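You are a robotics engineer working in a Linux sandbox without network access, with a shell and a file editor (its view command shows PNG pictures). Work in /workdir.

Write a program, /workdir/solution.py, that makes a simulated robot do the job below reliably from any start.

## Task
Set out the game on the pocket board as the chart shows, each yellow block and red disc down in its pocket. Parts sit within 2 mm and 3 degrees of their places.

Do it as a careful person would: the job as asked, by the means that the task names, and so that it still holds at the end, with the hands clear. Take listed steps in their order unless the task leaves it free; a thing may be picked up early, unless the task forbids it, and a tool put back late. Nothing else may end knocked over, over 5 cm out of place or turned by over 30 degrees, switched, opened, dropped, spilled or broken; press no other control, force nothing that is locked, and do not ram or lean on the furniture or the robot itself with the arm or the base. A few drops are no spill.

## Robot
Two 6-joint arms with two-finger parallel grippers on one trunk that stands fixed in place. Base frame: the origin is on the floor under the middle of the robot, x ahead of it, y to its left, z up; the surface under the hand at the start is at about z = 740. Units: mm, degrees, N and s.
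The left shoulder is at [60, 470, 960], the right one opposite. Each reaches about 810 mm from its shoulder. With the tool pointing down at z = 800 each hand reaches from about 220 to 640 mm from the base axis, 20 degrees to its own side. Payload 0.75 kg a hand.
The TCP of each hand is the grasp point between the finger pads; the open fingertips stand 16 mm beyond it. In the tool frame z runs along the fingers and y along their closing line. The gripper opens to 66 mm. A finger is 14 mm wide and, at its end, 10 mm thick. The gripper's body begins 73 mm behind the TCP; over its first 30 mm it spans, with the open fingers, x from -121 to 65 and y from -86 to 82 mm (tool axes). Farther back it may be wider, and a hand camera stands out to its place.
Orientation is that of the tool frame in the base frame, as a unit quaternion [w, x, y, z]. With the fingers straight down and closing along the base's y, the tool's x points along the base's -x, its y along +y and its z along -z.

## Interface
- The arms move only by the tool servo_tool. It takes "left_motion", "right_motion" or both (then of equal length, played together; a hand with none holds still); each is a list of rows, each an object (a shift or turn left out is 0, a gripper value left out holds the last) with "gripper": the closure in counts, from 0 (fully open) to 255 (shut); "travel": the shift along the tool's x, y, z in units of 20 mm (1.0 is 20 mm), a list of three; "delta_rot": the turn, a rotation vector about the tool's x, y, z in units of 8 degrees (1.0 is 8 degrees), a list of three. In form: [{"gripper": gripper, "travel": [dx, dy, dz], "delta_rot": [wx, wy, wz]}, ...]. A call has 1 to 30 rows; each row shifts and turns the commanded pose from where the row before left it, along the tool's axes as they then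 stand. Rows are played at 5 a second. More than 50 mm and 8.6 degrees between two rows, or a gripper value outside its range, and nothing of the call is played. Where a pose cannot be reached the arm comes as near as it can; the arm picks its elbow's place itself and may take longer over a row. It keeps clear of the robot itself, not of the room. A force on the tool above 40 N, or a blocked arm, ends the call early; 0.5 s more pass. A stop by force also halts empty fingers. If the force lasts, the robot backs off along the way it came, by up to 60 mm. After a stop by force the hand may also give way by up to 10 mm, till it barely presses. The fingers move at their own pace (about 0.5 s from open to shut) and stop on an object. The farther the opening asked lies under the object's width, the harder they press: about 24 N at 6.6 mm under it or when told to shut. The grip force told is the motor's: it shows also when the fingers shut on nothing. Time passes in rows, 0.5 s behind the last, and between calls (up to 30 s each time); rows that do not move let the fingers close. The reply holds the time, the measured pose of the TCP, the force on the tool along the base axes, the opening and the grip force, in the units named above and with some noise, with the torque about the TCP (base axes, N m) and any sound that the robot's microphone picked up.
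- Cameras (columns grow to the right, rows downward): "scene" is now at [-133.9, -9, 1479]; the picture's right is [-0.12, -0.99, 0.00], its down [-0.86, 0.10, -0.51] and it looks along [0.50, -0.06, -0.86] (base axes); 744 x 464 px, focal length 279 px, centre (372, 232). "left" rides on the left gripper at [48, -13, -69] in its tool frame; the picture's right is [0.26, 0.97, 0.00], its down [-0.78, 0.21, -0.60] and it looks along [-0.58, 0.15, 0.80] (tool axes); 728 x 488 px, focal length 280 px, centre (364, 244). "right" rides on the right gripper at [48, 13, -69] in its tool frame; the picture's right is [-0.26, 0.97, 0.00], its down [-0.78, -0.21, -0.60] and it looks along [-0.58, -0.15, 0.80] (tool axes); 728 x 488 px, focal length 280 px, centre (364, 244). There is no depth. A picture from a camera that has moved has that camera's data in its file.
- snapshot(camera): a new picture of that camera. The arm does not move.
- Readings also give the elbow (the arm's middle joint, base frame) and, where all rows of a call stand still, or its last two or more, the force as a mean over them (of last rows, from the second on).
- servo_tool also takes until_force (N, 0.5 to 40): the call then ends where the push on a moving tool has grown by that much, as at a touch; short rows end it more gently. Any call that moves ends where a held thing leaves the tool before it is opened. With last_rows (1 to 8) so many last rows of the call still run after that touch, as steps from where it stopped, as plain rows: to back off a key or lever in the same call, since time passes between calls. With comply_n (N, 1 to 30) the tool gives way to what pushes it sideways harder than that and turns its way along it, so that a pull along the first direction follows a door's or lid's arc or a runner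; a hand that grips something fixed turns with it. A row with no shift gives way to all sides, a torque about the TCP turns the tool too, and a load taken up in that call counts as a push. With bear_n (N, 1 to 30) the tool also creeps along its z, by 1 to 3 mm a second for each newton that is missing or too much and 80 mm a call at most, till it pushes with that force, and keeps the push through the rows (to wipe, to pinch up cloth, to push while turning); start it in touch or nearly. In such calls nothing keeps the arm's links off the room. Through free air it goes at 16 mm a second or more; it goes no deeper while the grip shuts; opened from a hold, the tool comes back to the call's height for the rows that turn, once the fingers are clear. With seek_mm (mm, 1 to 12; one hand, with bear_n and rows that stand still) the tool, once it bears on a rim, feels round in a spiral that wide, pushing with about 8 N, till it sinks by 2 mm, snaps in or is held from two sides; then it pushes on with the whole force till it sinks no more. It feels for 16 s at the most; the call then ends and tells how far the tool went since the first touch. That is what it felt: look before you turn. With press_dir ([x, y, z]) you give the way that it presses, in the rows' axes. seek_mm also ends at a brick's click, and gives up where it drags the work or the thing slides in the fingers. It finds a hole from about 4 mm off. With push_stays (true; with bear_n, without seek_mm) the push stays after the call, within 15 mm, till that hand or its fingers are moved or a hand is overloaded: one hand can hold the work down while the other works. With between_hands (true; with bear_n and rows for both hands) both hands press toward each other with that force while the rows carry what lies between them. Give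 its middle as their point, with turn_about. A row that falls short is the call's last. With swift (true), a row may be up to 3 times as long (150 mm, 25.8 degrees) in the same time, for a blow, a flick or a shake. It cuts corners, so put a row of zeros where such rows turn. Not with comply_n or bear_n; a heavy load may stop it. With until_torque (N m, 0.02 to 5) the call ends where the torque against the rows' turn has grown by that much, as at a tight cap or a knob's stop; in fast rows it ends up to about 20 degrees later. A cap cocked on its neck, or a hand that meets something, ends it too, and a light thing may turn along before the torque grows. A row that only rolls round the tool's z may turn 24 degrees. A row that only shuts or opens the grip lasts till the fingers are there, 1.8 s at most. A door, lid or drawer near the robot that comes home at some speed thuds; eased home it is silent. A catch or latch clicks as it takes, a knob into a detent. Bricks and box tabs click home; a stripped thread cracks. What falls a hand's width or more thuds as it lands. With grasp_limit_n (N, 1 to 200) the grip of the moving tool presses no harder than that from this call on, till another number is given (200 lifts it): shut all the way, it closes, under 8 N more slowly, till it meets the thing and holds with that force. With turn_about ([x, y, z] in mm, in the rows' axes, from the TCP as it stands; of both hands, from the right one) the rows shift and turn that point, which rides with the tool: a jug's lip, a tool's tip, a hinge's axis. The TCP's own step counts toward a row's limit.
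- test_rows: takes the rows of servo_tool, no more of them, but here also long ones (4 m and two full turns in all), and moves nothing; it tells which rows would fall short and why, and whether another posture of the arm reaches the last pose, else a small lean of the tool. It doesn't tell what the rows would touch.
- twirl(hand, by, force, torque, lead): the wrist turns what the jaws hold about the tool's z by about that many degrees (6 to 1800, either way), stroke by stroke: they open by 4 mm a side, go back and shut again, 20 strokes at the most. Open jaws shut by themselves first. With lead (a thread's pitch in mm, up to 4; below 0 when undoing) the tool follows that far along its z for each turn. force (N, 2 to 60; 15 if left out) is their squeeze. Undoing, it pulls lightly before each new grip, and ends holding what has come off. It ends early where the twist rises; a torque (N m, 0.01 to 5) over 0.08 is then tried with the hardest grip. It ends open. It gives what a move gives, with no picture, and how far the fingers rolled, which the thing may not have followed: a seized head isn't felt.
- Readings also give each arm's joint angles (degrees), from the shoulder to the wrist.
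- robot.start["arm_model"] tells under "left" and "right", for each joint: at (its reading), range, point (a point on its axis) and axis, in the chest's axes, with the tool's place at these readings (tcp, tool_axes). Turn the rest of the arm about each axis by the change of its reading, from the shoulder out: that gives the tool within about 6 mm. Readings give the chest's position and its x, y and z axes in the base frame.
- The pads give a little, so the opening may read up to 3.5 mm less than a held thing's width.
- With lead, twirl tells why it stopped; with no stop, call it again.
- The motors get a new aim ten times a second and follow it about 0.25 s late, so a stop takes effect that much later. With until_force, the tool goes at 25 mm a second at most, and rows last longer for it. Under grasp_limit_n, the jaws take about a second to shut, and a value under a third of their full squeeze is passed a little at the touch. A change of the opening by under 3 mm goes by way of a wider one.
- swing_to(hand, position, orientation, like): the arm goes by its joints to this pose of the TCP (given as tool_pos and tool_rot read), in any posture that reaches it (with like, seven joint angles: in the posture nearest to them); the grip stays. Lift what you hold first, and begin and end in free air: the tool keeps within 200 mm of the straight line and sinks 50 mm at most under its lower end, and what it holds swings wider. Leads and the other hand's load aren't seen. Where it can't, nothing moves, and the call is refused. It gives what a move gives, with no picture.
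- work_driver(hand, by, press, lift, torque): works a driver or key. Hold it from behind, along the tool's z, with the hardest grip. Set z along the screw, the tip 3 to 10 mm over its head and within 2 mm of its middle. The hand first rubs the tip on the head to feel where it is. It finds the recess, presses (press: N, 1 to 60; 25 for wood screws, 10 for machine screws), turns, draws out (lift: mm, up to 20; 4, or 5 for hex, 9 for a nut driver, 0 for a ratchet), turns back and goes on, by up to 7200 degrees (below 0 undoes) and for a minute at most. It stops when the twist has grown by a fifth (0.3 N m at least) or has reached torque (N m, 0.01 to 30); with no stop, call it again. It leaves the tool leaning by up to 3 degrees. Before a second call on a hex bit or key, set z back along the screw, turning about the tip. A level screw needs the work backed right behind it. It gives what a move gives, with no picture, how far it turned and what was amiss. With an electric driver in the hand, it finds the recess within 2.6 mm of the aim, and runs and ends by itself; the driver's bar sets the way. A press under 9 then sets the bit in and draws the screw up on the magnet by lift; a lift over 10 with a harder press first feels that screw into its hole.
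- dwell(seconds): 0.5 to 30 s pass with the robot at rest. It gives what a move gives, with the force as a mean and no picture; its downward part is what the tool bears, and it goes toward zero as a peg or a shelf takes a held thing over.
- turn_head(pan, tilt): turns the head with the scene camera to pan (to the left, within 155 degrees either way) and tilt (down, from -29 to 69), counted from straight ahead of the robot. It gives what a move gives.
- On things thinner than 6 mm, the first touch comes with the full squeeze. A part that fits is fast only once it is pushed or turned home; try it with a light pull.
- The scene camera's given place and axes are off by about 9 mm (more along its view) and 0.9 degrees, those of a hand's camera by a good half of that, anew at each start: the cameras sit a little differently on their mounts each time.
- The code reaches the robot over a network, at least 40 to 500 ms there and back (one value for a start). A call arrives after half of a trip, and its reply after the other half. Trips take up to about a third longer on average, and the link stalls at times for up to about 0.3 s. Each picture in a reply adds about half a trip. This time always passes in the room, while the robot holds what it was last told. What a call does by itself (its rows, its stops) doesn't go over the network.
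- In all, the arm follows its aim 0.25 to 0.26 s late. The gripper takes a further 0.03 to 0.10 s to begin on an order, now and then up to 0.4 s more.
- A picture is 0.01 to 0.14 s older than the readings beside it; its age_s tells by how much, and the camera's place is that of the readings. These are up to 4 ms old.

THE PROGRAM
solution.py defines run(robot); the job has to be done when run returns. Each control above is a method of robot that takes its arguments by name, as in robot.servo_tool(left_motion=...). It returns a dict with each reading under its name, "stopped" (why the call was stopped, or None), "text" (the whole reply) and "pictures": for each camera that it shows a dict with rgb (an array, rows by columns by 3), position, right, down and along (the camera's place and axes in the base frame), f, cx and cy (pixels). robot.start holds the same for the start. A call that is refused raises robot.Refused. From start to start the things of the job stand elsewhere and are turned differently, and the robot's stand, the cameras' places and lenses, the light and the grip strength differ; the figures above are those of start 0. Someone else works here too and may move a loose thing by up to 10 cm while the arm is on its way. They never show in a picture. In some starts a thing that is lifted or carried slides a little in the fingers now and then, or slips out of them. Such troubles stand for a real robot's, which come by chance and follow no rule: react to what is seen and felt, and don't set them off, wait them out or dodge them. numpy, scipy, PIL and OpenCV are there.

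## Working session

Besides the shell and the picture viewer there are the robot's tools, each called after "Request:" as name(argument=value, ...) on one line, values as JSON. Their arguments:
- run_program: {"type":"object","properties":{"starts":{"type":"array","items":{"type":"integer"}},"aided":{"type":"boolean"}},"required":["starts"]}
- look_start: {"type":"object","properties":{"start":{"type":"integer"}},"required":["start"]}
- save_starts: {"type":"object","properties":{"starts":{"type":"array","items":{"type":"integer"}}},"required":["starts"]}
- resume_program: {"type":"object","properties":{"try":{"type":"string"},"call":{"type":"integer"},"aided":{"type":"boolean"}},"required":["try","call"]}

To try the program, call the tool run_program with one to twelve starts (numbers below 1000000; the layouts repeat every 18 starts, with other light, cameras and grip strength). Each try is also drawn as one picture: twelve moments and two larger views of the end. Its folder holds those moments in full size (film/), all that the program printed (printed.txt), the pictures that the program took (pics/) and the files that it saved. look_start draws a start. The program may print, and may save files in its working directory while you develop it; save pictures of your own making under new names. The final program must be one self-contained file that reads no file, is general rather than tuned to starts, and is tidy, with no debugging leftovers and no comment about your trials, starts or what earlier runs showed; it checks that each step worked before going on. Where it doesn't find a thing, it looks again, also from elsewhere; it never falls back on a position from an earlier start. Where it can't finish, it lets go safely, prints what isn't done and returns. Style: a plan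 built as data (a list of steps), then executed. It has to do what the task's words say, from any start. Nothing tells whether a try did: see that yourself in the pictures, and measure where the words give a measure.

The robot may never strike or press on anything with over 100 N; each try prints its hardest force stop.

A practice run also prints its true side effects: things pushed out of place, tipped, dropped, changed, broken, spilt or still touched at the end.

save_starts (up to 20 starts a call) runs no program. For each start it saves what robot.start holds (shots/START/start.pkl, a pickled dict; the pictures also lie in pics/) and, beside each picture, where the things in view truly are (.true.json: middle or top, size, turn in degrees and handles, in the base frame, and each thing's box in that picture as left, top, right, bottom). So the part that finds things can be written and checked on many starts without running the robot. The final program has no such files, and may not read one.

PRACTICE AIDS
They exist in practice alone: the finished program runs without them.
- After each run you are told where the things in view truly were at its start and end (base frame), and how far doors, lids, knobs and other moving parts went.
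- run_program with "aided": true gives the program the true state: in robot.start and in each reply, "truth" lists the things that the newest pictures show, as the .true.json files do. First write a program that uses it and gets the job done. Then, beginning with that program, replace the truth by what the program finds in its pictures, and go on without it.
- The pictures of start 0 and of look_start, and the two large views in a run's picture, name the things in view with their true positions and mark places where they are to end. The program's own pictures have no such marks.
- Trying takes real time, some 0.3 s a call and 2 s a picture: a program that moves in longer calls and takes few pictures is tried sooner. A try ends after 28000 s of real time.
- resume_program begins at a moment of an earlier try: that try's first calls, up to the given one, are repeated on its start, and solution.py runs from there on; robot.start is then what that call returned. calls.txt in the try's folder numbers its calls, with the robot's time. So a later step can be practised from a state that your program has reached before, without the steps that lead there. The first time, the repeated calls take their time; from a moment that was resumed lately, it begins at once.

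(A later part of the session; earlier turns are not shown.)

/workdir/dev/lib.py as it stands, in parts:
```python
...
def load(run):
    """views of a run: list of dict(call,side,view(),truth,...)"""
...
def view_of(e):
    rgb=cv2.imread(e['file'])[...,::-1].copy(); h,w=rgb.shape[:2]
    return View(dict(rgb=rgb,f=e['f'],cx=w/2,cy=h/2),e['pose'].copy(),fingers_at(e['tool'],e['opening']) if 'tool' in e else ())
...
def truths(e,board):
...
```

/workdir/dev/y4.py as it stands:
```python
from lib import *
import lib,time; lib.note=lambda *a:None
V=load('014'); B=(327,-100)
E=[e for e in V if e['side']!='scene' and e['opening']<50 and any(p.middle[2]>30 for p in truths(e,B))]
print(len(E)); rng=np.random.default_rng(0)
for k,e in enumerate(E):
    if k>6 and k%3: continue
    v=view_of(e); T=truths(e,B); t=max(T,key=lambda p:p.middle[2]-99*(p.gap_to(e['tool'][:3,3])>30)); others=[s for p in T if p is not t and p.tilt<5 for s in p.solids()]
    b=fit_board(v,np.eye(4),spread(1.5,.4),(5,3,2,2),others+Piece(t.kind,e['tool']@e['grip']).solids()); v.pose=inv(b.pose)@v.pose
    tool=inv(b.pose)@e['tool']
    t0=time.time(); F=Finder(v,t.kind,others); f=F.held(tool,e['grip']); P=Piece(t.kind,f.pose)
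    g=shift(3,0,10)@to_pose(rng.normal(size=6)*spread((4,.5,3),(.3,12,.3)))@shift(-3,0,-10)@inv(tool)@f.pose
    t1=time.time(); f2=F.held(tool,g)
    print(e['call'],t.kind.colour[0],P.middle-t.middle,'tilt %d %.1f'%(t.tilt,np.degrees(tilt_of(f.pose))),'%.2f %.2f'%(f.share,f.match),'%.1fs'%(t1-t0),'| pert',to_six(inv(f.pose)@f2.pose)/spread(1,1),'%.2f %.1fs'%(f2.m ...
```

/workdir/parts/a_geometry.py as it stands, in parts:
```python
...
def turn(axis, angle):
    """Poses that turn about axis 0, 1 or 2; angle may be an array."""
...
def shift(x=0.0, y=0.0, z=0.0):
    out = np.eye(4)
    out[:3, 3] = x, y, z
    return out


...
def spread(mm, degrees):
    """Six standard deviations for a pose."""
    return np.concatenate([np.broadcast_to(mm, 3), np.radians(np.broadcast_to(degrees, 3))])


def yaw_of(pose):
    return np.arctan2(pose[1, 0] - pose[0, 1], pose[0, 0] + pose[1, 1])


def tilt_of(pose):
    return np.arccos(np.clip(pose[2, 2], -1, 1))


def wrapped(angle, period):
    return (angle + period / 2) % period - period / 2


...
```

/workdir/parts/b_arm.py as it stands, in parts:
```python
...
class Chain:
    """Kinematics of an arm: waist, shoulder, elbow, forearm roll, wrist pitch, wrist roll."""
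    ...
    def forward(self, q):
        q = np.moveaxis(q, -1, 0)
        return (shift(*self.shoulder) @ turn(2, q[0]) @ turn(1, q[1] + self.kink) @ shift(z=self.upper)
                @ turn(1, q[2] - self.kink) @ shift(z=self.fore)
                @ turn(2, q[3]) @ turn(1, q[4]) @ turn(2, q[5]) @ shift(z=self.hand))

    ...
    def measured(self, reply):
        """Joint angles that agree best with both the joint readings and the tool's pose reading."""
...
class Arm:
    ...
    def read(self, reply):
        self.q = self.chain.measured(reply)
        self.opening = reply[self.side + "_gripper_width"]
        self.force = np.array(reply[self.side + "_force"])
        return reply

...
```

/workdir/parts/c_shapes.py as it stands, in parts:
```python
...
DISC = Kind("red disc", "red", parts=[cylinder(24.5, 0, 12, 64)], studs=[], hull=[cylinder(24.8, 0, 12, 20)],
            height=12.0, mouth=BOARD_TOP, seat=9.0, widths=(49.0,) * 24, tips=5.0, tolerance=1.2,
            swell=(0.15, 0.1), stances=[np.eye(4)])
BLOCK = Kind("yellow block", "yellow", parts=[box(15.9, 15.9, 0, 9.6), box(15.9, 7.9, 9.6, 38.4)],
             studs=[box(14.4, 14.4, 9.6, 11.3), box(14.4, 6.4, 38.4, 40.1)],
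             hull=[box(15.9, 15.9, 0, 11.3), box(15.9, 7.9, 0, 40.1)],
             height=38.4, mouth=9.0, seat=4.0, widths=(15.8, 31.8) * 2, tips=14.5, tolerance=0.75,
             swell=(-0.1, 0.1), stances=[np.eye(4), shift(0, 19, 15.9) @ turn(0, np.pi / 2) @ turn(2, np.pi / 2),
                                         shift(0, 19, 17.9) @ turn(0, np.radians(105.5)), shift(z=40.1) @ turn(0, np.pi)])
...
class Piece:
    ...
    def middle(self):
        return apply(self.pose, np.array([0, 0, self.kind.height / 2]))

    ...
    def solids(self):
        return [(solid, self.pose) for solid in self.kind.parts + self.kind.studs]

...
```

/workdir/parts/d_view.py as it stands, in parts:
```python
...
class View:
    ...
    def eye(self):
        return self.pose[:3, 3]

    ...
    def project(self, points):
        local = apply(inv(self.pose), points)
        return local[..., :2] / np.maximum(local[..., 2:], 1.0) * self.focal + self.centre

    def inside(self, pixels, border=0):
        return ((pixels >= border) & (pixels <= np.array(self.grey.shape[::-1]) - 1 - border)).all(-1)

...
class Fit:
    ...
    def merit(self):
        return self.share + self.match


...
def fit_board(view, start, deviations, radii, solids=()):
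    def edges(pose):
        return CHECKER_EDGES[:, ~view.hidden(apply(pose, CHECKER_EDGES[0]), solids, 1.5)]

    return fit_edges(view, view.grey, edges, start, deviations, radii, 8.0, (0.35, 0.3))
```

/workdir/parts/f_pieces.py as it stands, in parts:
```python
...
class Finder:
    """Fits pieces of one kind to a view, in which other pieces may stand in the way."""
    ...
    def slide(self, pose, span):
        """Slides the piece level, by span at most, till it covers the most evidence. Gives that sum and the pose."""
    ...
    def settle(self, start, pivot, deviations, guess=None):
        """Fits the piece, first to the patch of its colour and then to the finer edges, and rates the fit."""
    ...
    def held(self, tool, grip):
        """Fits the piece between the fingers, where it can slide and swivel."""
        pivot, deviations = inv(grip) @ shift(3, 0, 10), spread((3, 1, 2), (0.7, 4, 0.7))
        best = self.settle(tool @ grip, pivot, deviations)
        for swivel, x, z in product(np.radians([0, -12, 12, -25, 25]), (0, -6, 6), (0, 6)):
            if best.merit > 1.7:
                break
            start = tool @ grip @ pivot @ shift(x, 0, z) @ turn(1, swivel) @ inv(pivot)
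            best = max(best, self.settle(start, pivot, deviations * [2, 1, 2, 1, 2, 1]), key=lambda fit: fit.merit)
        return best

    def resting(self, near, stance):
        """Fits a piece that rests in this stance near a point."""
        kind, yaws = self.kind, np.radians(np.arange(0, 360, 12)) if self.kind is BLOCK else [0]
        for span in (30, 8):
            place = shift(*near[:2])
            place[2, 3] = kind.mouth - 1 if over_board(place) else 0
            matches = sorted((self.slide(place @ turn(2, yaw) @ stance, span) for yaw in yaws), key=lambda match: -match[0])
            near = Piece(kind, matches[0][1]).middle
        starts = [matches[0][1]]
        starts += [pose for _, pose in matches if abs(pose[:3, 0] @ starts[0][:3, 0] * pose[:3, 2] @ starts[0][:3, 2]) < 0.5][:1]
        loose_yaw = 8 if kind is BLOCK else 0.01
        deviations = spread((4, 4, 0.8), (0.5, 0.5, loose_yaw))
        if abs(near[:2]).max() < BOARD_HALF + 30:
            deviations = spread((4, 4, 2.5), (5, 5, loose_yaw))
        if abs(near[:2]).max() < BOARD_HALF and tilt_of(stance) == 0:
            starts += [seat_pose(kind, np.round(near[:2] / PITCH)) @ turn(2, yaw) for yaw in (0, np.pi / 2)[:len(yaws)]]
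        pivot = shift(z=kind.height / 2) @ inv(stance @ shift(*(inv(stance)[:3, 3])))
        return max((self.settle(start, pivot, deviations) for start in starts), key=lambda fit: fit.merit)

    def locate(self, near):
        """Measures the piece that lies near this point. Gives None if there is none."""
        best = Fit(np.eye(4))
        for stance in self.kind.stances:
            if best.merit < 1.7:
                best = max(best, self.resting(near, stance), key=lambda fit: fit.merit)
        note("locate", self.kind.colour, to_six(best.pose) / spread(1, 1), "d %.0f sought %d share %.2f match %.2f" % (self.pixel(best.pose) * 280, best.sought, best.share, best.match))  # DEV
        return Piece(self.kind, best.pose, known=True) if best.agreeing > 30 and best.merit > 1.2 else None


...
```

View /tmp/o.png

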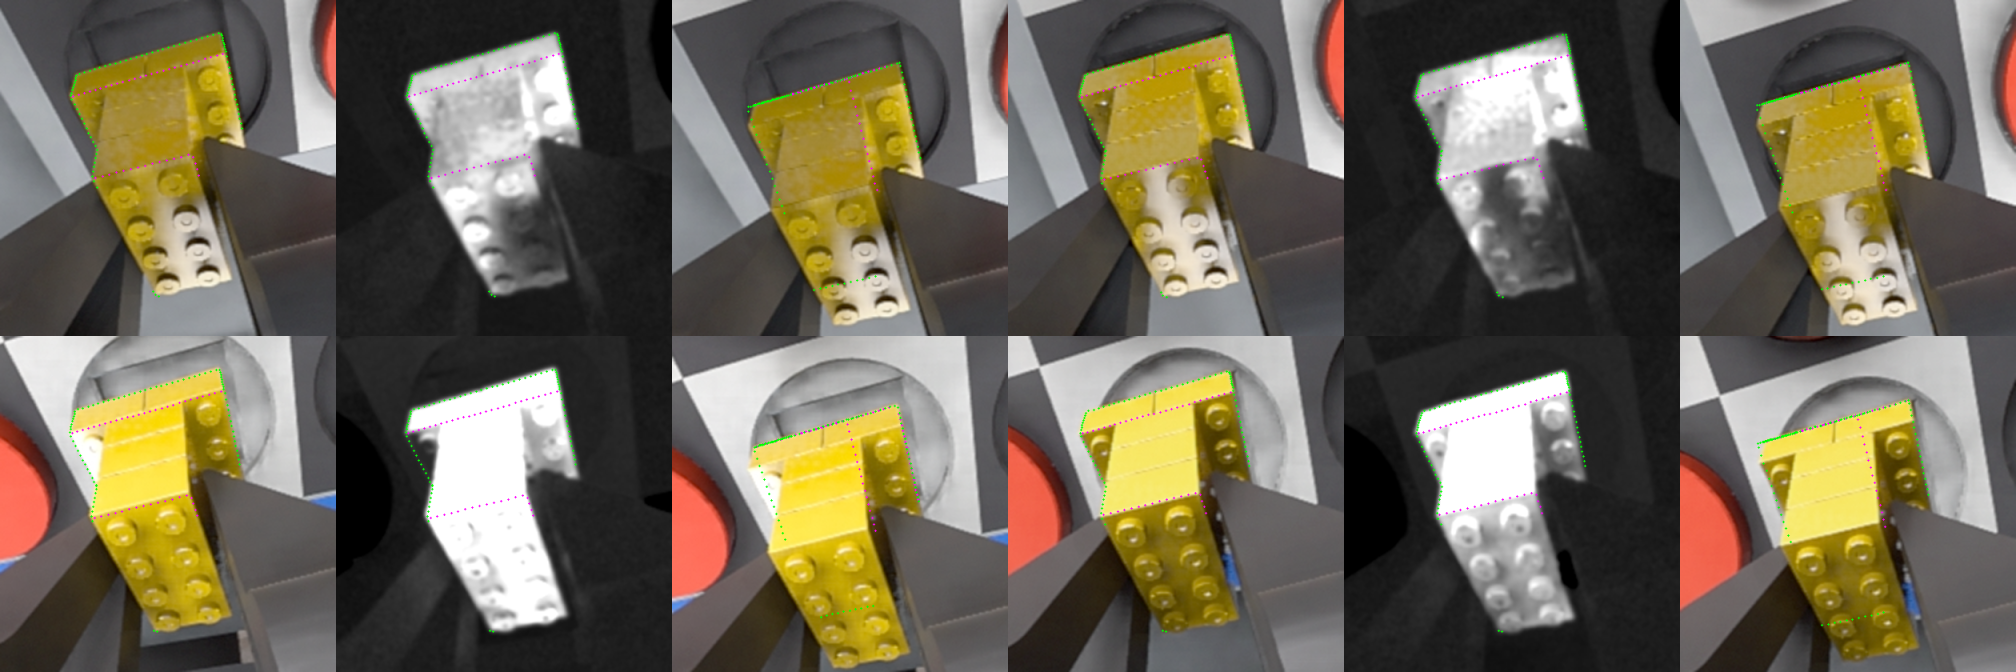

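```bash
cd /workdir; python3 - <<'E'
p='parts/f_pieces.py'; s=open(p).read()
a=s.index('        pivot, deviations = inv(grip)'); b=s.index('    def resting')
s=s[:a]+'''        pivot, deviations = inv(grip) @ shift(3, 0, 10), spread((4, 1, 3), (0.7, 5, 0.7))
        starts = tool @ grip @ pivot @ turn(1, np.radians([0, -9, 9, -20, 20, -33, 33])) @ inv(pivot)
        return max((self.settle(start, pivot, deviations, self.slide(start, 10)[1]) for start in starts),
                   key=lambda fit: fit.merit)

'''+s[b:]
s=s.replace('best.merit < 1.7','best.merit < 1.55').replace('best.merit > 1.2','best.merit > 0.8')
open(p,'w').write(s)
p='parts/d_view.py'; s=open(p).read()
s=s.replace('return self.share + self.match','return self.share + 3 * self.match - 2')
open(p,'w').write(s)
E
cd dev; python3 y4.py
cat > y6.py <<'E'
from lib import *
import lib,time,sys; lib.note=lambda *a:None
V=load('014'); B=(327,-100)
rng=np.random.default_rng(0); seen=set()
for k,e in enumerate(V):
    if e['side']=='scene' or e['call']<41: continue
    v=view_of(e); T=truths(e,B)
    if any(p.middle[2]>30 for p in T): continue
    b=fit_board(v,np.eye(4),spread(1.5,.4),(5,3,2,2),[s for p in T for s in p.solids()])
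    if b.agreeing>50: v.pose=inv(b.pose)@v.pose
    for t in T:
        if norm(t.middle-v.eye)>185 or not v.inside(v.project(t.middle),50) or t.kind is DISC: continue
        key=(*t.middle.round(-1),*(v.eye/30).round())
        if key in seen: continue
        seen.add(key)
        others=[s for p in T if p is not t and p.tilt<5 for s in p.solids()]
        out=[]; lib.note=lambda *a:out.append(a[-1]); t0=time.time()
        P=Finder(v,t.kind,others).locate(t.middle+rng.normal(size=3)*[6,6,0])
        print(e['call'],t.middle,t.tilt,P and P.middle-t.middle,P and '%.1f yaw %.1f z %.1f'%(np.degrees(tilt_of(P.pose)),np.degrees(wrapped(yaw_of(P.pose)-yaw_of(t.pose),np.pi)),P.pose[2,3]),out[0],'%.1fs'%(time.time()-t0))
E
python3 y6.py
```

```text
96
71 r [ 0.6   0.17 -0.79] tilt 0 0.8 0.92 0.94 0.6s | pert [ 0.    0.   -0.    0.17  0.07 -0.11] 1.75 0.6s
92 r [ 0.53  0.65 -0.91] tilt 1 0.7 0.93 0.93 0.7s | pert [ 0.09 -0.11  0.17 -0.39 -0.06  0.06] 1.73 0.6s
115 r [ 0.37 -0.27 -0.  ] tilt 0 1.0 0.78 1.00 0.6s | pert [-0.01  0.    0.01  0.04  0.01  0.18] 1.77 0.6s
141 r [ 0.63  0.2  -0.48] tilt 1 0.3 0.87 0.94 0.6s | pert [-0.03  0.    0.03 -0.23  0.19 -0.08] 1.69 0.6s
148 r [ 0.02  0.44 -0.16] tilt 1 1.0 0.88 0.94 0.6s | pert [-0.03  0.02  0.06  0.14 -0.01  0.1 ] 1.71 0.6s
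165 r [0.12 0.18 0.07] tilt 1 1.6 0.92 0.95 0.6s | pert [-0.    0.   -0.    0.02 -0.   -0.15] 1.75 0.6s
188 y [ 0.37 -0.12  0.45] tilt 0 0.5 0.83 0.98 0.7s | pert [-0.01 -0.01  0.05 -0.01 -0.04 -0.07] 1.79 0.7s
224 y [0.6  0.04 0.12] tilt 22 22.9 0.88 0.98 0.7s | pert [-0.03 -0.01  0.05 -0.03 -0.03 -0.03] 1.83 0.7s
261 y [-0.16  0.25 -0.07] tilt 22 22.7 0.86 0.98 0.7s | pert [ 0.02 -0.03 -0.07  0.03  0.05 -0.1 ] 1.79 0.7s
282 y [ 0.04  0.15 -0.14] tilt 22 22.6 0.86 0.98 0.9s | pert [ 0.04 -0.03 -0.09 -0.05  0.01  0.01] 1.79 0.7s
308 y [0.41 0.04 0.85] tilt 22 22.8 0.86 0.98 0.7s | pert [ 0.05 -0.01 -0.11  0.02  0.05  0.01] 1.81 0.7s
329 y [-0.15  0.01  0.17] tilt 23 22.9 0.84 0.98 0.8s | pert [ 0.01  0.04 -0.03  0.1   0.01  0.07] 1.79 0.7s
380 y [0.18 0.17 0.38] tilt 23 23.7 0.94 0.98 0.8s | pert [ 0.06  0.01 -0.14  0.12  0.05 -0.01] 1.85 0.7s
406 y [0.4  0.31 0.19] tilt 23 23.4 0.89 0.98 0.7s | pert [ 0.01  0.02 -0.    0.03  0.01  0.09] 1.83 0.7s
437 y [-0.07  0.25  0.44] tilt 23 23.6 0.89 0.98 0.7s | pert [-0.    0.03 -0.    0.03 -0.    0.03] 1.83 0.9s
463 y [-0.05  0.41  0.32] tilt 24 23.7 0.91 0.98 0.8s | pert [-0.    0.02  0.02  0.11 -0.02 -0.06] 1.83 0.9s
484 y [ 0.21  0.63 -0.44] tilt 24 23.9 0.91 0.98 0.8s | pert [-0.01  0.02 -0.01  0.09  0.02  0.03] 1.85 0.7s
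505 y [-0.24 -0.02 -0.32] tilt 23 23.6 0.91 0.98 0.8s | pert [ 0.06  0.03 -0.18  0.18  0.09  0.09] 1.84 0.7s
551 y [0.32 0.33 0.69] tilt 23 23.1 0.90 0.98 0.8s | pert [ 0.04  0.02 -0.1   0.15  0.04  0.02] 1.85 0.7s
602 y [0.29 0.44 0.21] tilt 23 23.2 0.94 0.98 0.7s | pert [ 0.08 -0.03 -0.18  0.07  0.07 -0.04] 1.87 0.7s
623 y [-0.24  0.33 -0.09] tilt 22 22.6 0.90 0.98 0.8s | pert [ 0.01  0.05 -0.06  0.19  0.06  0.15] 1.83 0.9s
649 y [ 0.18 -0.16  0.11] tilt 23 22.9 0.91 0.98 0.8s | pert [ 0.03  0.   -0.08  0.11  0.03  0.04] 1.84 0.8s
670 y [-0.19 -0.06 -0.18] tilt 23 22.9 0.89 0.98 0.7s | pert [ 0.01  0.01 -0.01  0.03  0.    0.  ] 1.84 0.7s
710 y [0.57 0.22 0.41] tilt 1 0.5 0.82 0.98 0.7s | pert [ 0.   -0.    0.   -0.03 -0.    0.01] 1.74 0.7s
801 y [ 0.42 -0.36 -0.  ] tilt 1 0.4 0.92 0.94 0.7s | pert [-0.05 -0.01  0.13 -0.02 -0.02 -0.05] 1.72 0.7s
838 y [-0.16 -0.03  0.08] tilt 15 15.1 0.93 0.95 0.7s | pert [ 0.06  0.05 -0.2   0.27  0.03  0.1 ] 1.78 0.7s
880 y [-0.36 -0.27  0.47] tilt 15 14.7 0.94 0.95 0.7s | pert [ 0.01  0.11 -0.07  0.28  0.03  0.1 ] 1.80 0.7s
989 y [ 0.31 -0.2  -0.03] tilt 0 1.4 0.89 0.94 0.7s | pert [-0.02  0.01 -0.02  0.06 -0.    0.11] 1.73 0.8s
1015 y [ 0.46 -0.22  1.06] tilt 1 0.6 0.96 0.93 0.7s | pert [ 0.03  0.02  0.05  0.07  0.   -0.03] 1.75 0.7s
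1056 y [-0.69 -0.18 -0.81] tilt 1 1.3 0.86 0.93 0.7s | pert [-0.25 -0.01  0.52 -0.36 -0.13  0.17] 1.63 0.7s
1089 y [-0.49  0.76 -2.3 ] tilt 23 23.7 0.87 0.98 0.8s | pert [ 0.09 -0.05 -0.26 -0.    0.11 -0.17] 1.80 0.7s
1117 y [-0.39  0.22 -1.17] tilt 23 23.3 0.88 0.98 0.7s | pert [ 0.16 -0.08 -0.4   0.14  0.14 -0.08] 1.81 0.7s
1138 y [-0.26  0.51 -0.93] tilt 23 22.9 0.87 0.98 0.7s | pert [-0.01 -0.07  0.06 -0.13 -0.04 -0.06] 1.80 0.7s
1162 y [-0.17 -0.24 -1.21] tilt 23 22.9 0.86 0.98 0.7s | pert [-0.01  0.1   0.01  0.2   0.    0.03] 1.83 0.7s
1184 y [ 0.12  0.29 -1.51] tilt 23 22.8 0.88 0.98 0.7s | pert [ 0.08  0.04 -0.22  0.22  0.09 -0.01] 1.82 0.7s
1212 y [ 0.2   0.52 -1.15] tilt 22 22.9 0.88 0.98 0.7s | pert [-0.03  0.06  0.07  0.12 -0.03  0.02] 1.81 0.7s
42 [ 131. -231.   19.] 0 [-0.16  0.14 -0.54] 0.2 yaw 0.6 z -0.7 d 169 sought 222 share 0.76 match 1.00 0.4s
46 [ -18. -127.   19.] 0 [ 0.33 -0.35 -0.67] 0.3 yaw 0.0 z -0.9 d 173 sought 248 share 0.82 match 1.00 0.4s
48 [160. -13.  19.] 0 [-0.24 -0.66 -0.91] 0.3 yaw -0.0 z -1.1 d 171 sought 248 share 0.84 match 1.00 0.4s
52 [ 69. 143.  19.] 0 [ 0.19 -0.71  0.12] 0.1 yaw 0.3 z -0.1 d 177 sought 184 share 0.88 match 1.00 0.5s
58 [ 54. 262.  19.] 0 [-0.04  0.23 -0.04] 0.3 yaw -0.4 z -0.2 d 173 sought 246 share 0.63 match 1.00 0.4s
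62 [ 131. -231.   19.] 0 [ 0.86 -0.23 -1.58] 0.2 yaw 0.4 z -1.8 d 180 sought 249 share 0.89 match 1.00 0.9s
179 [ 131. -231.   19.] 0 [ 0.49 -0.29 -0.23] 0.3 yaw 0.9 z -0.4 d 149 sought 256 share 0.91 match 1.00 0.4s
351 [ -49. -198.   19.] 0 [-0.61  0.14  0.29] 0.2 yaw -0.2 z 0.1 d 173 sought 183 share 0.84 match 1.00 0.4s
354 [160. -13.  19.] 0 [-0.33 -0.4   0.42] 0.4 yaw 0.5 z 0.2 d 149 sought 256 share 0.86 match 1.00 0.4s
527 [  55. -172.   19.] 0 [-0.05  0.03  0.22] 0.2 yaw 0.1 z 0.0 d 176 sought 185 share 0.86 match 1.00 0.4s
530 [  55. -172.   19.] 0 [ 0.17  0.32 -0.75] 0.3 yaw 0.5 z -0.9 d 152 sought 255 share 0.88 match 1.00 0.4s
699 [  54. -173.   19.] 0 [0.28 0.3  0.19] 0.2 yaw -0.6 z -0.0 d 177 sought 185 share 0.86 match 1.00 0.4s
702 [  54. -173.   19.] 0 [ 0.61  0.68 -0.68] 0.3 yaw -0.2 z -0.9 d 151 sought 255 share 0.93 match 1.00 0.4s
740 [ 62. -62.  23.] 0 [-1.16  0.04  1.59] 1.1 yaw 1.1 z 5.4 d 158 sought 188 share 0.79 match 0.99 0.6s
744 [ 54. 262.  19.] 0 [ 0.84 -0.41 -0.54] 0.2 yaw -0.7 z -0.7 d 176 sought 187 share 0.81 match 0.99 0.8s
744 [ 69. 143.  19.] 0 [ 0.39 -1.12  0.01] 0.2 yaw 0.3 z -0.2 d 145 sought 249 share 0.81 match 1.00 0.4s
767 [61. 63. 23.] 0 [0.24 0.55 1.22] 0.3 yaw -0.1 z 5.0 d 152 sought 181 share 0.91 match 0.96 0.6s
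770 [ 54. 262.  19.] 0 [ 0.03 -1.03 -0.8 ] 0.5 yaw -0.6 z -1.0 d 145 sought 255 share 0.88 match 1.00 0.4s
788 [-1. 62. 23.] 0 [ 0.5  -0.05  0.49] 0.5 yaw -0.2 z 4.3 d 152 sought 187 share 0.84 match 0.99 0.6s
788 [61. 63. 23.] 0 [ 0.18 -0.16  0.3 ] 0.4 yaw 0.3 z 4.1 d 169 sought 174 share 0.87 match 0.97 0.6s
792 [ -49. -198.   19.] 0 [-0.5   0.31 -0.35] 0.1 yaw -0.2 z -0.6 d 154 sought 224 share 0.80 match 1.00 0.4s
792 [ -18. -127.   19.] 0 [ 0.25 -0.34  0.29] 0.8 yaw 0.4 z 0.1 d 173 sought 180 share 0.77 match 0.97 0.5s
963 [ -74. -225.   19.] 0 [-0.08 -0.18 -0.06] 0.3 yaw -0.2 z -0.3 d 155 sought 268 share 0.83 match 1.00 0.4s
975 [ -74. -226.   19.] 0 [-0.46  0.06 -0.02] 0.8 yaw 0.2 z -0.2 d 151 sought 229 share 0.85 match 1.00 0.4s
975 [ -18. -127.   19.] 0 [ 0.32  1.42 -0.62] 3.7 yaw 0.3 z -0.8 d 179 sought 248 share 0.79 match 0.95 0.7s
1044 [-62. -62.  23.] 0 [ 1.24 -0.45  1.1 ] 4.0 yaw 0.3 z 4.9 d 159 sought 185 share 0.80 match 1.00 0.6s
1047 [-62. -62.  23.] 0 None None d 236 sought 0 share 0.00 match 0.00 1.0s
1047 [ -18. -127.   19.] 0 [ 0.51  0.26 -1.  ] 0.5 yaw 0.5 z -1.2 d 149 sought 229 share 0.80 match 0.95 0.4s
1238 [ -69. -160.   19.] 0 [-0.47 -0.19 -0.01] 0.1 yaw -0.1 z -0.2 d 185 sought 252 share 0.81 match 1.00 0.4s
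1242 [ -69. -160.   19.] 0 [-0.95 -0.23 -0.61] 0.5 yaw -0.4 z -0.8 d 155 sought 254 share 0.87 match 1.00 0.4s
1252 [ -70. -166.   19.] 0 [-0.48 -0.5   0.23] 0.1 yaw 0.6 z 0.0 d 184 sought 253 share 0.81 match 1.00 0.4s
1256 [ -70. -166.   19.] 0 [-1.12 -0.37 -0.73] 0.7 yaw 0.5 z -0.9 d 153 sought 253 share 0.86 match 1.00 0.4s
1266 [ -73. -176.   19.] 0 [-0.26 -0.07  0.08] 0.0 yaw 0.4 z -0.1 d 184 sought 227 share 0.86 match 1.00 0.4s
1270 [ -73. -176.   19.] 0 [-0.33 -0.17 -0.23] 0.7 yaw 0.3 z -0.4 d 150 sought 252 share 0.83 match 1.00 0.4s
1285 [ -74. -186.   19.] 0 [-0.25  0.24 -0.27] 0.8 yaw -0.4 z -0.5 d 149 sought 254 share 0.84 match 1.00 0.5s
1295 [ -75. -191.   19.] 0 [ 0.65 -0.46  0.05] 0.1 yaw -0.5 z -0.1 d 184 sought 185 share 0.81 match 1.00 0.4s
1299 [ -75. -191.   19.] 0 [-0.51 -0.45 -0.79] 0.6 yaw -0.5 z -1.0 d 148 sought 253 share 0.86 match 1.00 0.4s
1353 [-62. -47.  21.] 88 [ 0.16 -3.76 -0.46] 106.3 yaw -2.4 z 25.9 d 163 sought 117 share 0.68 match 0.97 1.6s
1353 [-1. 62. 23.] 0 [ 0.37 -0.58  0.08] 0.3 yaw 0.0 z 3.9 d 177 sought 184 share 0.85 match 0.98 0.9s
1353 [-62.   0.  23.] 0 [ 0.14 -0.09 -0.23] 1.2 yaw -0.1 z 3.6 d 157 sought 215 share 0.86 match 1.00 0.5s
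1362 [-62. -47.  21.] 88 [-0.14 -0.98 -0.15] 106.9 yaw 11.6 z 26.4 d 155 sought 76 share 0.82 match 0.95 1.6s
1362 [-1. 62. 23.] 0 [ 0.4  -0.17 -0.41] 0.3 yaw 0.0 z 3.4 d 166 sought 156 share 0.92 match 0.98 0.9s
1362 [-62.   0.  23.] 0 [-0.77  0.09 -0.44] 0.9 yaw -0.2 z 3.4 d 156 sought 182 share 0.82 match 0.99 0.6s
1372 [-63. -52.  21.] 88 [-0.13 -0.04  1.33] 87.0 yaw -89.8 z 21.3 d 173 sought 172 share 0.73 match 0.84 2.2s
1372 [-62.   0.  23.] 0 [-0.36 -0.52 -0.35] 0.7 yaw -0.1 z 3.4 d 175 sought 175 share 0.80 match 1.00 0.5s
```

```bash
cd /workdir/dev; cat > y7.py <<'E'
from lib import *
L=pickle.load(open('/workdir/runs/014_start0/log.pkl','rb'))
S=L[0]['reply']; ch=Chain(S,'right')
for e in L:
    c=e['call']
    if e['tag']=='servo_tool' and (946<=c<=953 or 963<=c<=966 or 1242<=c<=1246 or 1256<=c<=1260 or 1299<=c<=1304):
        r=e['reply']; F=ch.forward(ch.measured(r))
        print(c,F[:3,3],'x',F[:3,0],'y',F[:3,1],r['right_joint angles'],r['right_force'],r['right_ft_torque'],r['right_gripper_width'],r['stopped'] and r['text'][-400:])
prev=None
for e in load('014'):
    if e['call']>1040:
        t=[(*(p.middle).astype(int).tolist(),p.tilt) for p in truths(e,(327,-100)) if p.kind is BLOCK and -90<p.middle[0]<-30 and -100<p.middle[1]<-20]
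        if t!=prev and t: print(e['call'],e['side'],t); prev=t
E
python3 y7.py; grep -v -E '^-- [0-9]+ (inspect|sweep)' ../runs/014_start0/notes.txt | cut -c1-150 | awk '/^-- 12[0-9][0-9] /{p=1} p' | grep -E 'hold|miss|TROUBLE|down|next|carry|pick' | head -50
```

```text
946 [ 248.81 -162.43  777.65] x [ 0.97 -0.04  0.23] y [-0.04 -1.   -0.  ] [65.2, 21.7, 0.0, 122.9, -23.6, 32.2, -93.0] [2.6, 4.1, 0.6] [-0.03, -0.06, 0.02] 14.9 None
947 [ 253.9  -159.64  824.84] x [ 0.97 -0.04  0.25] y [-0.04 -1.    0.01] [65.4, 15.3, 0.0, 120.5, -21.1, 41.0, -96.8] [-0.1, -0.9, -3.3] [0.07, -0.06, 0.05] 14.9 None
948 [ 275.22 -276.01  832.74] x [-0.81 -0.56  0.14] y [-0.57  0.82 -0.03] [42.5, 9.8, 0.0, 126.0, -0.9, 52.6, 8.4] [2.2, 1.9, -1.7] [0.03, -0.09, 0.02] 14.9 None
949 [ 275.03 -312.7   832.98] x [-0.97  0.12  0.21] y [ 0.11  0.99 -0.06] [32.6, 8.3, 0.0, 129.0, 5.9, 54.4, 35.3] [2.0, 1.6, -1.2] [0.04, -0.11, -0.01] 14.9 None
950 [ 261.89 -315.09  787.78] x [-0.97  0.08  0.21] y [ 0.08  1.   -0.02] [32.5, 14.0, 0.0, 133.8, 9.4, 43.2, 29.8] [1.2, -0.5, 2.0] [-0.02, 0.08, 0.02] 14.9 None
951 [ 262.19 -311.61  769.57] x [-0.97  0.06  0.22] y [0.06 1.   0.01] [32.1, 17.6, 0.0, 133.9, 12.2, 39.5, 25.3] [-1.7, -4.2, 14.3] [-0.06, 0.08, 0.03] 14.9 None
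952 [ 260.99 -318.04  770.99] x [-0.98  0.07  0.21] y [ 0.06  1.   -0.03] [32.5, 16.9, 0.0, 134.5, 9.3, 39.5, 28.5] [2.0, 1.3, -2.9] [0.03, -0.1, -0.02] 14.9 None
953 [ 259.3  -319.    771.02] x [-0.98  0.07  0.21] y [ 0.07  1.   -0.03] [32.5, 16.7, 0.0, 134.9, 9.2, 39.4, 28.7] [2.4, 1.8, -1.9] [-0.04, 0.08, 0.03] 23.9 None
964 [ 245.89 -330.1   823.87] x [ 0.98 -0.12 -0.13] y [-0.12 -0.99 -0.01] [32.6, 1.3, 0.0, 140.8, 7.4, 43.5, -146.2] [0.1, -0.9, 2.1] [-0.04, 0.08, 0.05] 31.8 None
965 [ 244.19 -333.03  793.99] x [ 0.98 -0.12 -0.13] y [-0.12 -0.99 -0.01] [32.2, 7.1, 0.0, 142.4, 8.6, 36.5, -148.3] [-2.5, -1.8, 23.1] [0.26, 0.04, 0.06] 31.0 None
966 [ 241.08 -338.49  794.74] x [ 0.99 -0.1  -0.11] y [-0.11 -0.99 -0.01] [32.2, 5.8, 0.0, 144.0, 7.4, 35.4, -148.0] [-0.6, -2.3, 9.5] [0.29, -0.13, 0.0] 33.0 ht joints allow a turn about the tool's z of: [320.0, -20.0]
chest position: [-0.1, 0.1, 959.8]
chest axes: [[1.0, 0.0, 0.0001], [0.0, 1.0, -0.0001], [-0.0001, 0.0001, 1.0]]
head pan, tilt: [-0.1, 50.1]
stops so far: 1, the hardest at 53 N
stopped in row 8 (right hand): the force on the tool passed its limit at 53 N (the readings are from after the stop); the commanded pose is now the measured one
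1243 [ 252.21 -263.56  820.53] x [ 0.98 -0.09 -0.15] y [-0.1  -1.   -0.02] [42.1, 8.8, 0.0, 131.0, 9.7, 45.6, -139.6] [1.8, -0.6, 1.8] [-0.09, 0.08, 0.07] 32.0 None
1244 [ 255.1  -261.2   789.31] x [ 0.99 -0.09 -0.14] y [-0.09 -1.   -0.02] [42.1, 14.5, 0.0, 131.4, 11.0, 39.2, -141.5] [0.3, 0.2, 1.3] [-0.05, 0.08, 0.05] 32.0 None
1245 [ 254.42 -263.73  774.51] x [ 0.99 -0.09 -0.13] y [-0.1  -1.   -0.02] [42.3, 16.8, 0.0, 132.3, 10.6, 35.7, -141.0] [0.7, -0.2, 0.9] [-0.04, 0.09, 0.04] 32.0 None
1246 [ 250.35 -269.94  775.84] x [ 0.99 -0.1  -0.13] y [-0.1 -1.  -0. ] [42.3, 15.9, 0.0, 133.5, 9.6, 35.8, -140.1] [1.7, 2.1, -1.9] [-0.01, 0.02, -0.03] 32.0 None
1257 [ 249.31 -269.7   819.83] x [ 0.99 -0.07 -0.16] y [-0.07 -1.   -0.01] [41.6, 8.5, 0.0, 131.9, 9.7, 45.8, -141.7] [1.0, 0.1, 1.2] [-0.11, 0.05, 0.04] 32.0 None
1258 [ 253.41 -267.45  788.92] x [ 0.99 -0.07 -0.14] y [-0.07 -1.   -0.02] [41.6, 14.0, 0.0, 132.5, 10.5, 38.9, -143.0] [1.1, 0.1, 1.9] [-0.07, 0.08, 0.02] 32.0 None
1259 [ 251.62 -270.    774.4 ] x [ 0.99 -0.06 -0.13] y [-0.07 -1.   -0.02] [41.9, 16.2, 0.0, 133.5, 10.4, 35.3, -143.1] [0.6, 0.8, 2.0] [-0.07, 0.02, 0.05] 32.0 None
1260 [ 247.57 -277.97  775.76] x [ 0.99 -0.07 -0.12] y [-0.07 -1.   -0.  ] [41.8, 15.1, 0.0, 135.1, 9.2, 35.0, -142.0] [1.7, 1.8, -1.7] [-0.03, 0.08, -0.03] 32.0 None
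1300 [ 244.8  -295.32  818.79] x [ 0.95  0.28 -0.15] y [ 0.29 -0.96 -0.01] [40.3, 6.6, 0.0, 134.9, 5.5, 46.2, -160.6] [0.3, 0.1, 1.8] [-0.06, 0.08, 0.03] 32.0 None
1301 [ 246.99 -293.53  788.6 ] x [ 0.95  0.28 -0.14] y [ 0.28 -0.96 -0.01] [40.2, 12.3, 0.0, 135.6, 6.3, 39.4, -161.5] [0.3, 0.2, 1.9] [-0.09, 0.09, 0.01] 32.0 None
1302 [ 244.91 -296.31  772.35] x [ 0.95  0.28 -0.14] y [ 0.28 -0.96 -0.01] [40.3, 15.0, 0.0, 136.6, 6.3, 35.5, -161.5] [-1.0, 0.2, 1.1] [-0.02, 0.06, 0.02] 32.0 None
1303 [ 245.46 -296.29  769.26] x [ 0.95  0.29 -0.13] y [ 0.29 -0.96 -0.01] [40.3, 15.6, 0.0, 136.7, 6.4, 34.7, -161.8] [-0.3, 0.5, 1.7] [-0.04, 0.02, 0.0] 32.0 None
1304 [ 239.44 -302.91  771.85] x [ 0.95  0.28 -0.14] y [ 0.29 -0.96 -0.  ] [40.3, 14.4, 0.0, 138.1, 5.6, 34.9, -161.2] [2.2, 2.2, -1.7] [0.0, 0.05, 0.0] 32.0 None
1044 right [(-62, -62, 23, 0)]
1323 right [(-62, -42, 21, 87)]
1353 right [(-62, -47, 21, 88)]
1370 scene [(-63, -52, 21, 88)]
carry cost 2.0 margin 33
down [ 1.98 -4.96  3.87] [-2.  -1.3  7.2]
next yellow [ -69.15 -160.13] (-1, 0) 0.0 [('right', array([-62.,   0.]))]
-- 1238 pick right yellow[ -69.15 -160.13] [-62.   0.]
hold 2 (10, 0, 0) cost 0.9
hold 2 (10, 0, 0) cost 0.1
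grasp miss [-0.15 -5.74  5.64] [ 0.7 -0.2  0.9]
TROUBLE 1245 the fingers did not get down round a yellow block
next yellow [ -70.24 -166.46] (-1, 0) 0.0 [('right', array([-62.,   0.]))]
-- 1252 pick right yellow[ -70.24 -166.46] [-62.   0.]
hold 2 (10, 0, 0) cost 0.9
hold 2 (10, 0, 0) cost 0.0
grasp miss [-1.39 -5.84  5.42] [0.6 0.8 2. ]
TROUBLE 1259 the fingers did not get down round a yellow block
next yellow [ -72.89 -175.98] (-1, 0) 0.0 [('right', array([-62.,   0.]))]
-- 1266 pick right yellow[ -72.89 -175.98] [-62.   0.]
hold 2 (10, 0, 0) cost 0.9
hold 2 (10, 0, 0) cost 0.0
grasp miss [-3.38 -7.43  4.43] [-1.5 -0.4  1.2]
grasp miss [-3.35 -7.1   0.05] [ 0.3 -0.8  0.7]
TROUBLE 1274 the fingers did not get down round a yellow block
next yellow [ -73.77 -185.66] (-1, 0) 0.0 [('right', array([-62.,   0.]))]
-- 1281 pick right yellow[ -73.77 -185.66] [-62.   0.]
hold 2 (10, 0, 0) cost 0.9
hold 2 (10, 0, 0) cost 0.0
grasp miss [-2.59 -5.99  5.23] [-0.1  0.   1.9]
TROUBLE 1288 the fingers did not get down round a yellow block
next yellow [ -74.03 -191.36] (-1, 0) 1.7 [('right', array([-62.,   0.]))]
-- 1295 pick right yellow[ -74.03 -191.36] [-62.   0.]
hold 2 (10, 0, 0) cost 2.6
hold 2 (10, 0, 0) cost 2.2
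grasp miss [-3.75 -6.04  3.53] [-1.   0.2  1.1]
grasp miss [-3.25 -5.95  0.42] [-0.3  0.5  1.7]
TROUBLE 1303 the fingers did not get down round a yellow block
next yellow [ -74.75 -194.34] (-1, 0) 3.2 [('right', array([-62.,   0.]))]
-- 1310 pick right yellow[ -74.75 -194.34] [-62.   0.]
hold 2 (10, 0, 0) cost 4.1
hold 2 (10, 0, 0) cost 3.7
grasp miss [-2.55 -4.94  4.62] [-0.8 -0.8  1.6]
grasp miss [-2.39 -4.98  0.85] [ 0.8 -0.2  0.8]
carry cost 0.0 margin 36
TROUBLE 1353 a yellow block does not lie as it should
next yellow [-61.19   1.61] (-1, 0) 0.0 [('right', array([-62.,   0.]))]
-- 1358 pick right yellow[-61.19   1.61] [-62.   0.]
hold 2 (10, 0, 0) cost 0.8
hold 2 (10, 0, 0) cost 0.1
grasp miss [ 1.61 -7.56 10.96] [-2. -6. 19.]
TROUBLE 1365 the fingers did not get down round a yellow block
```

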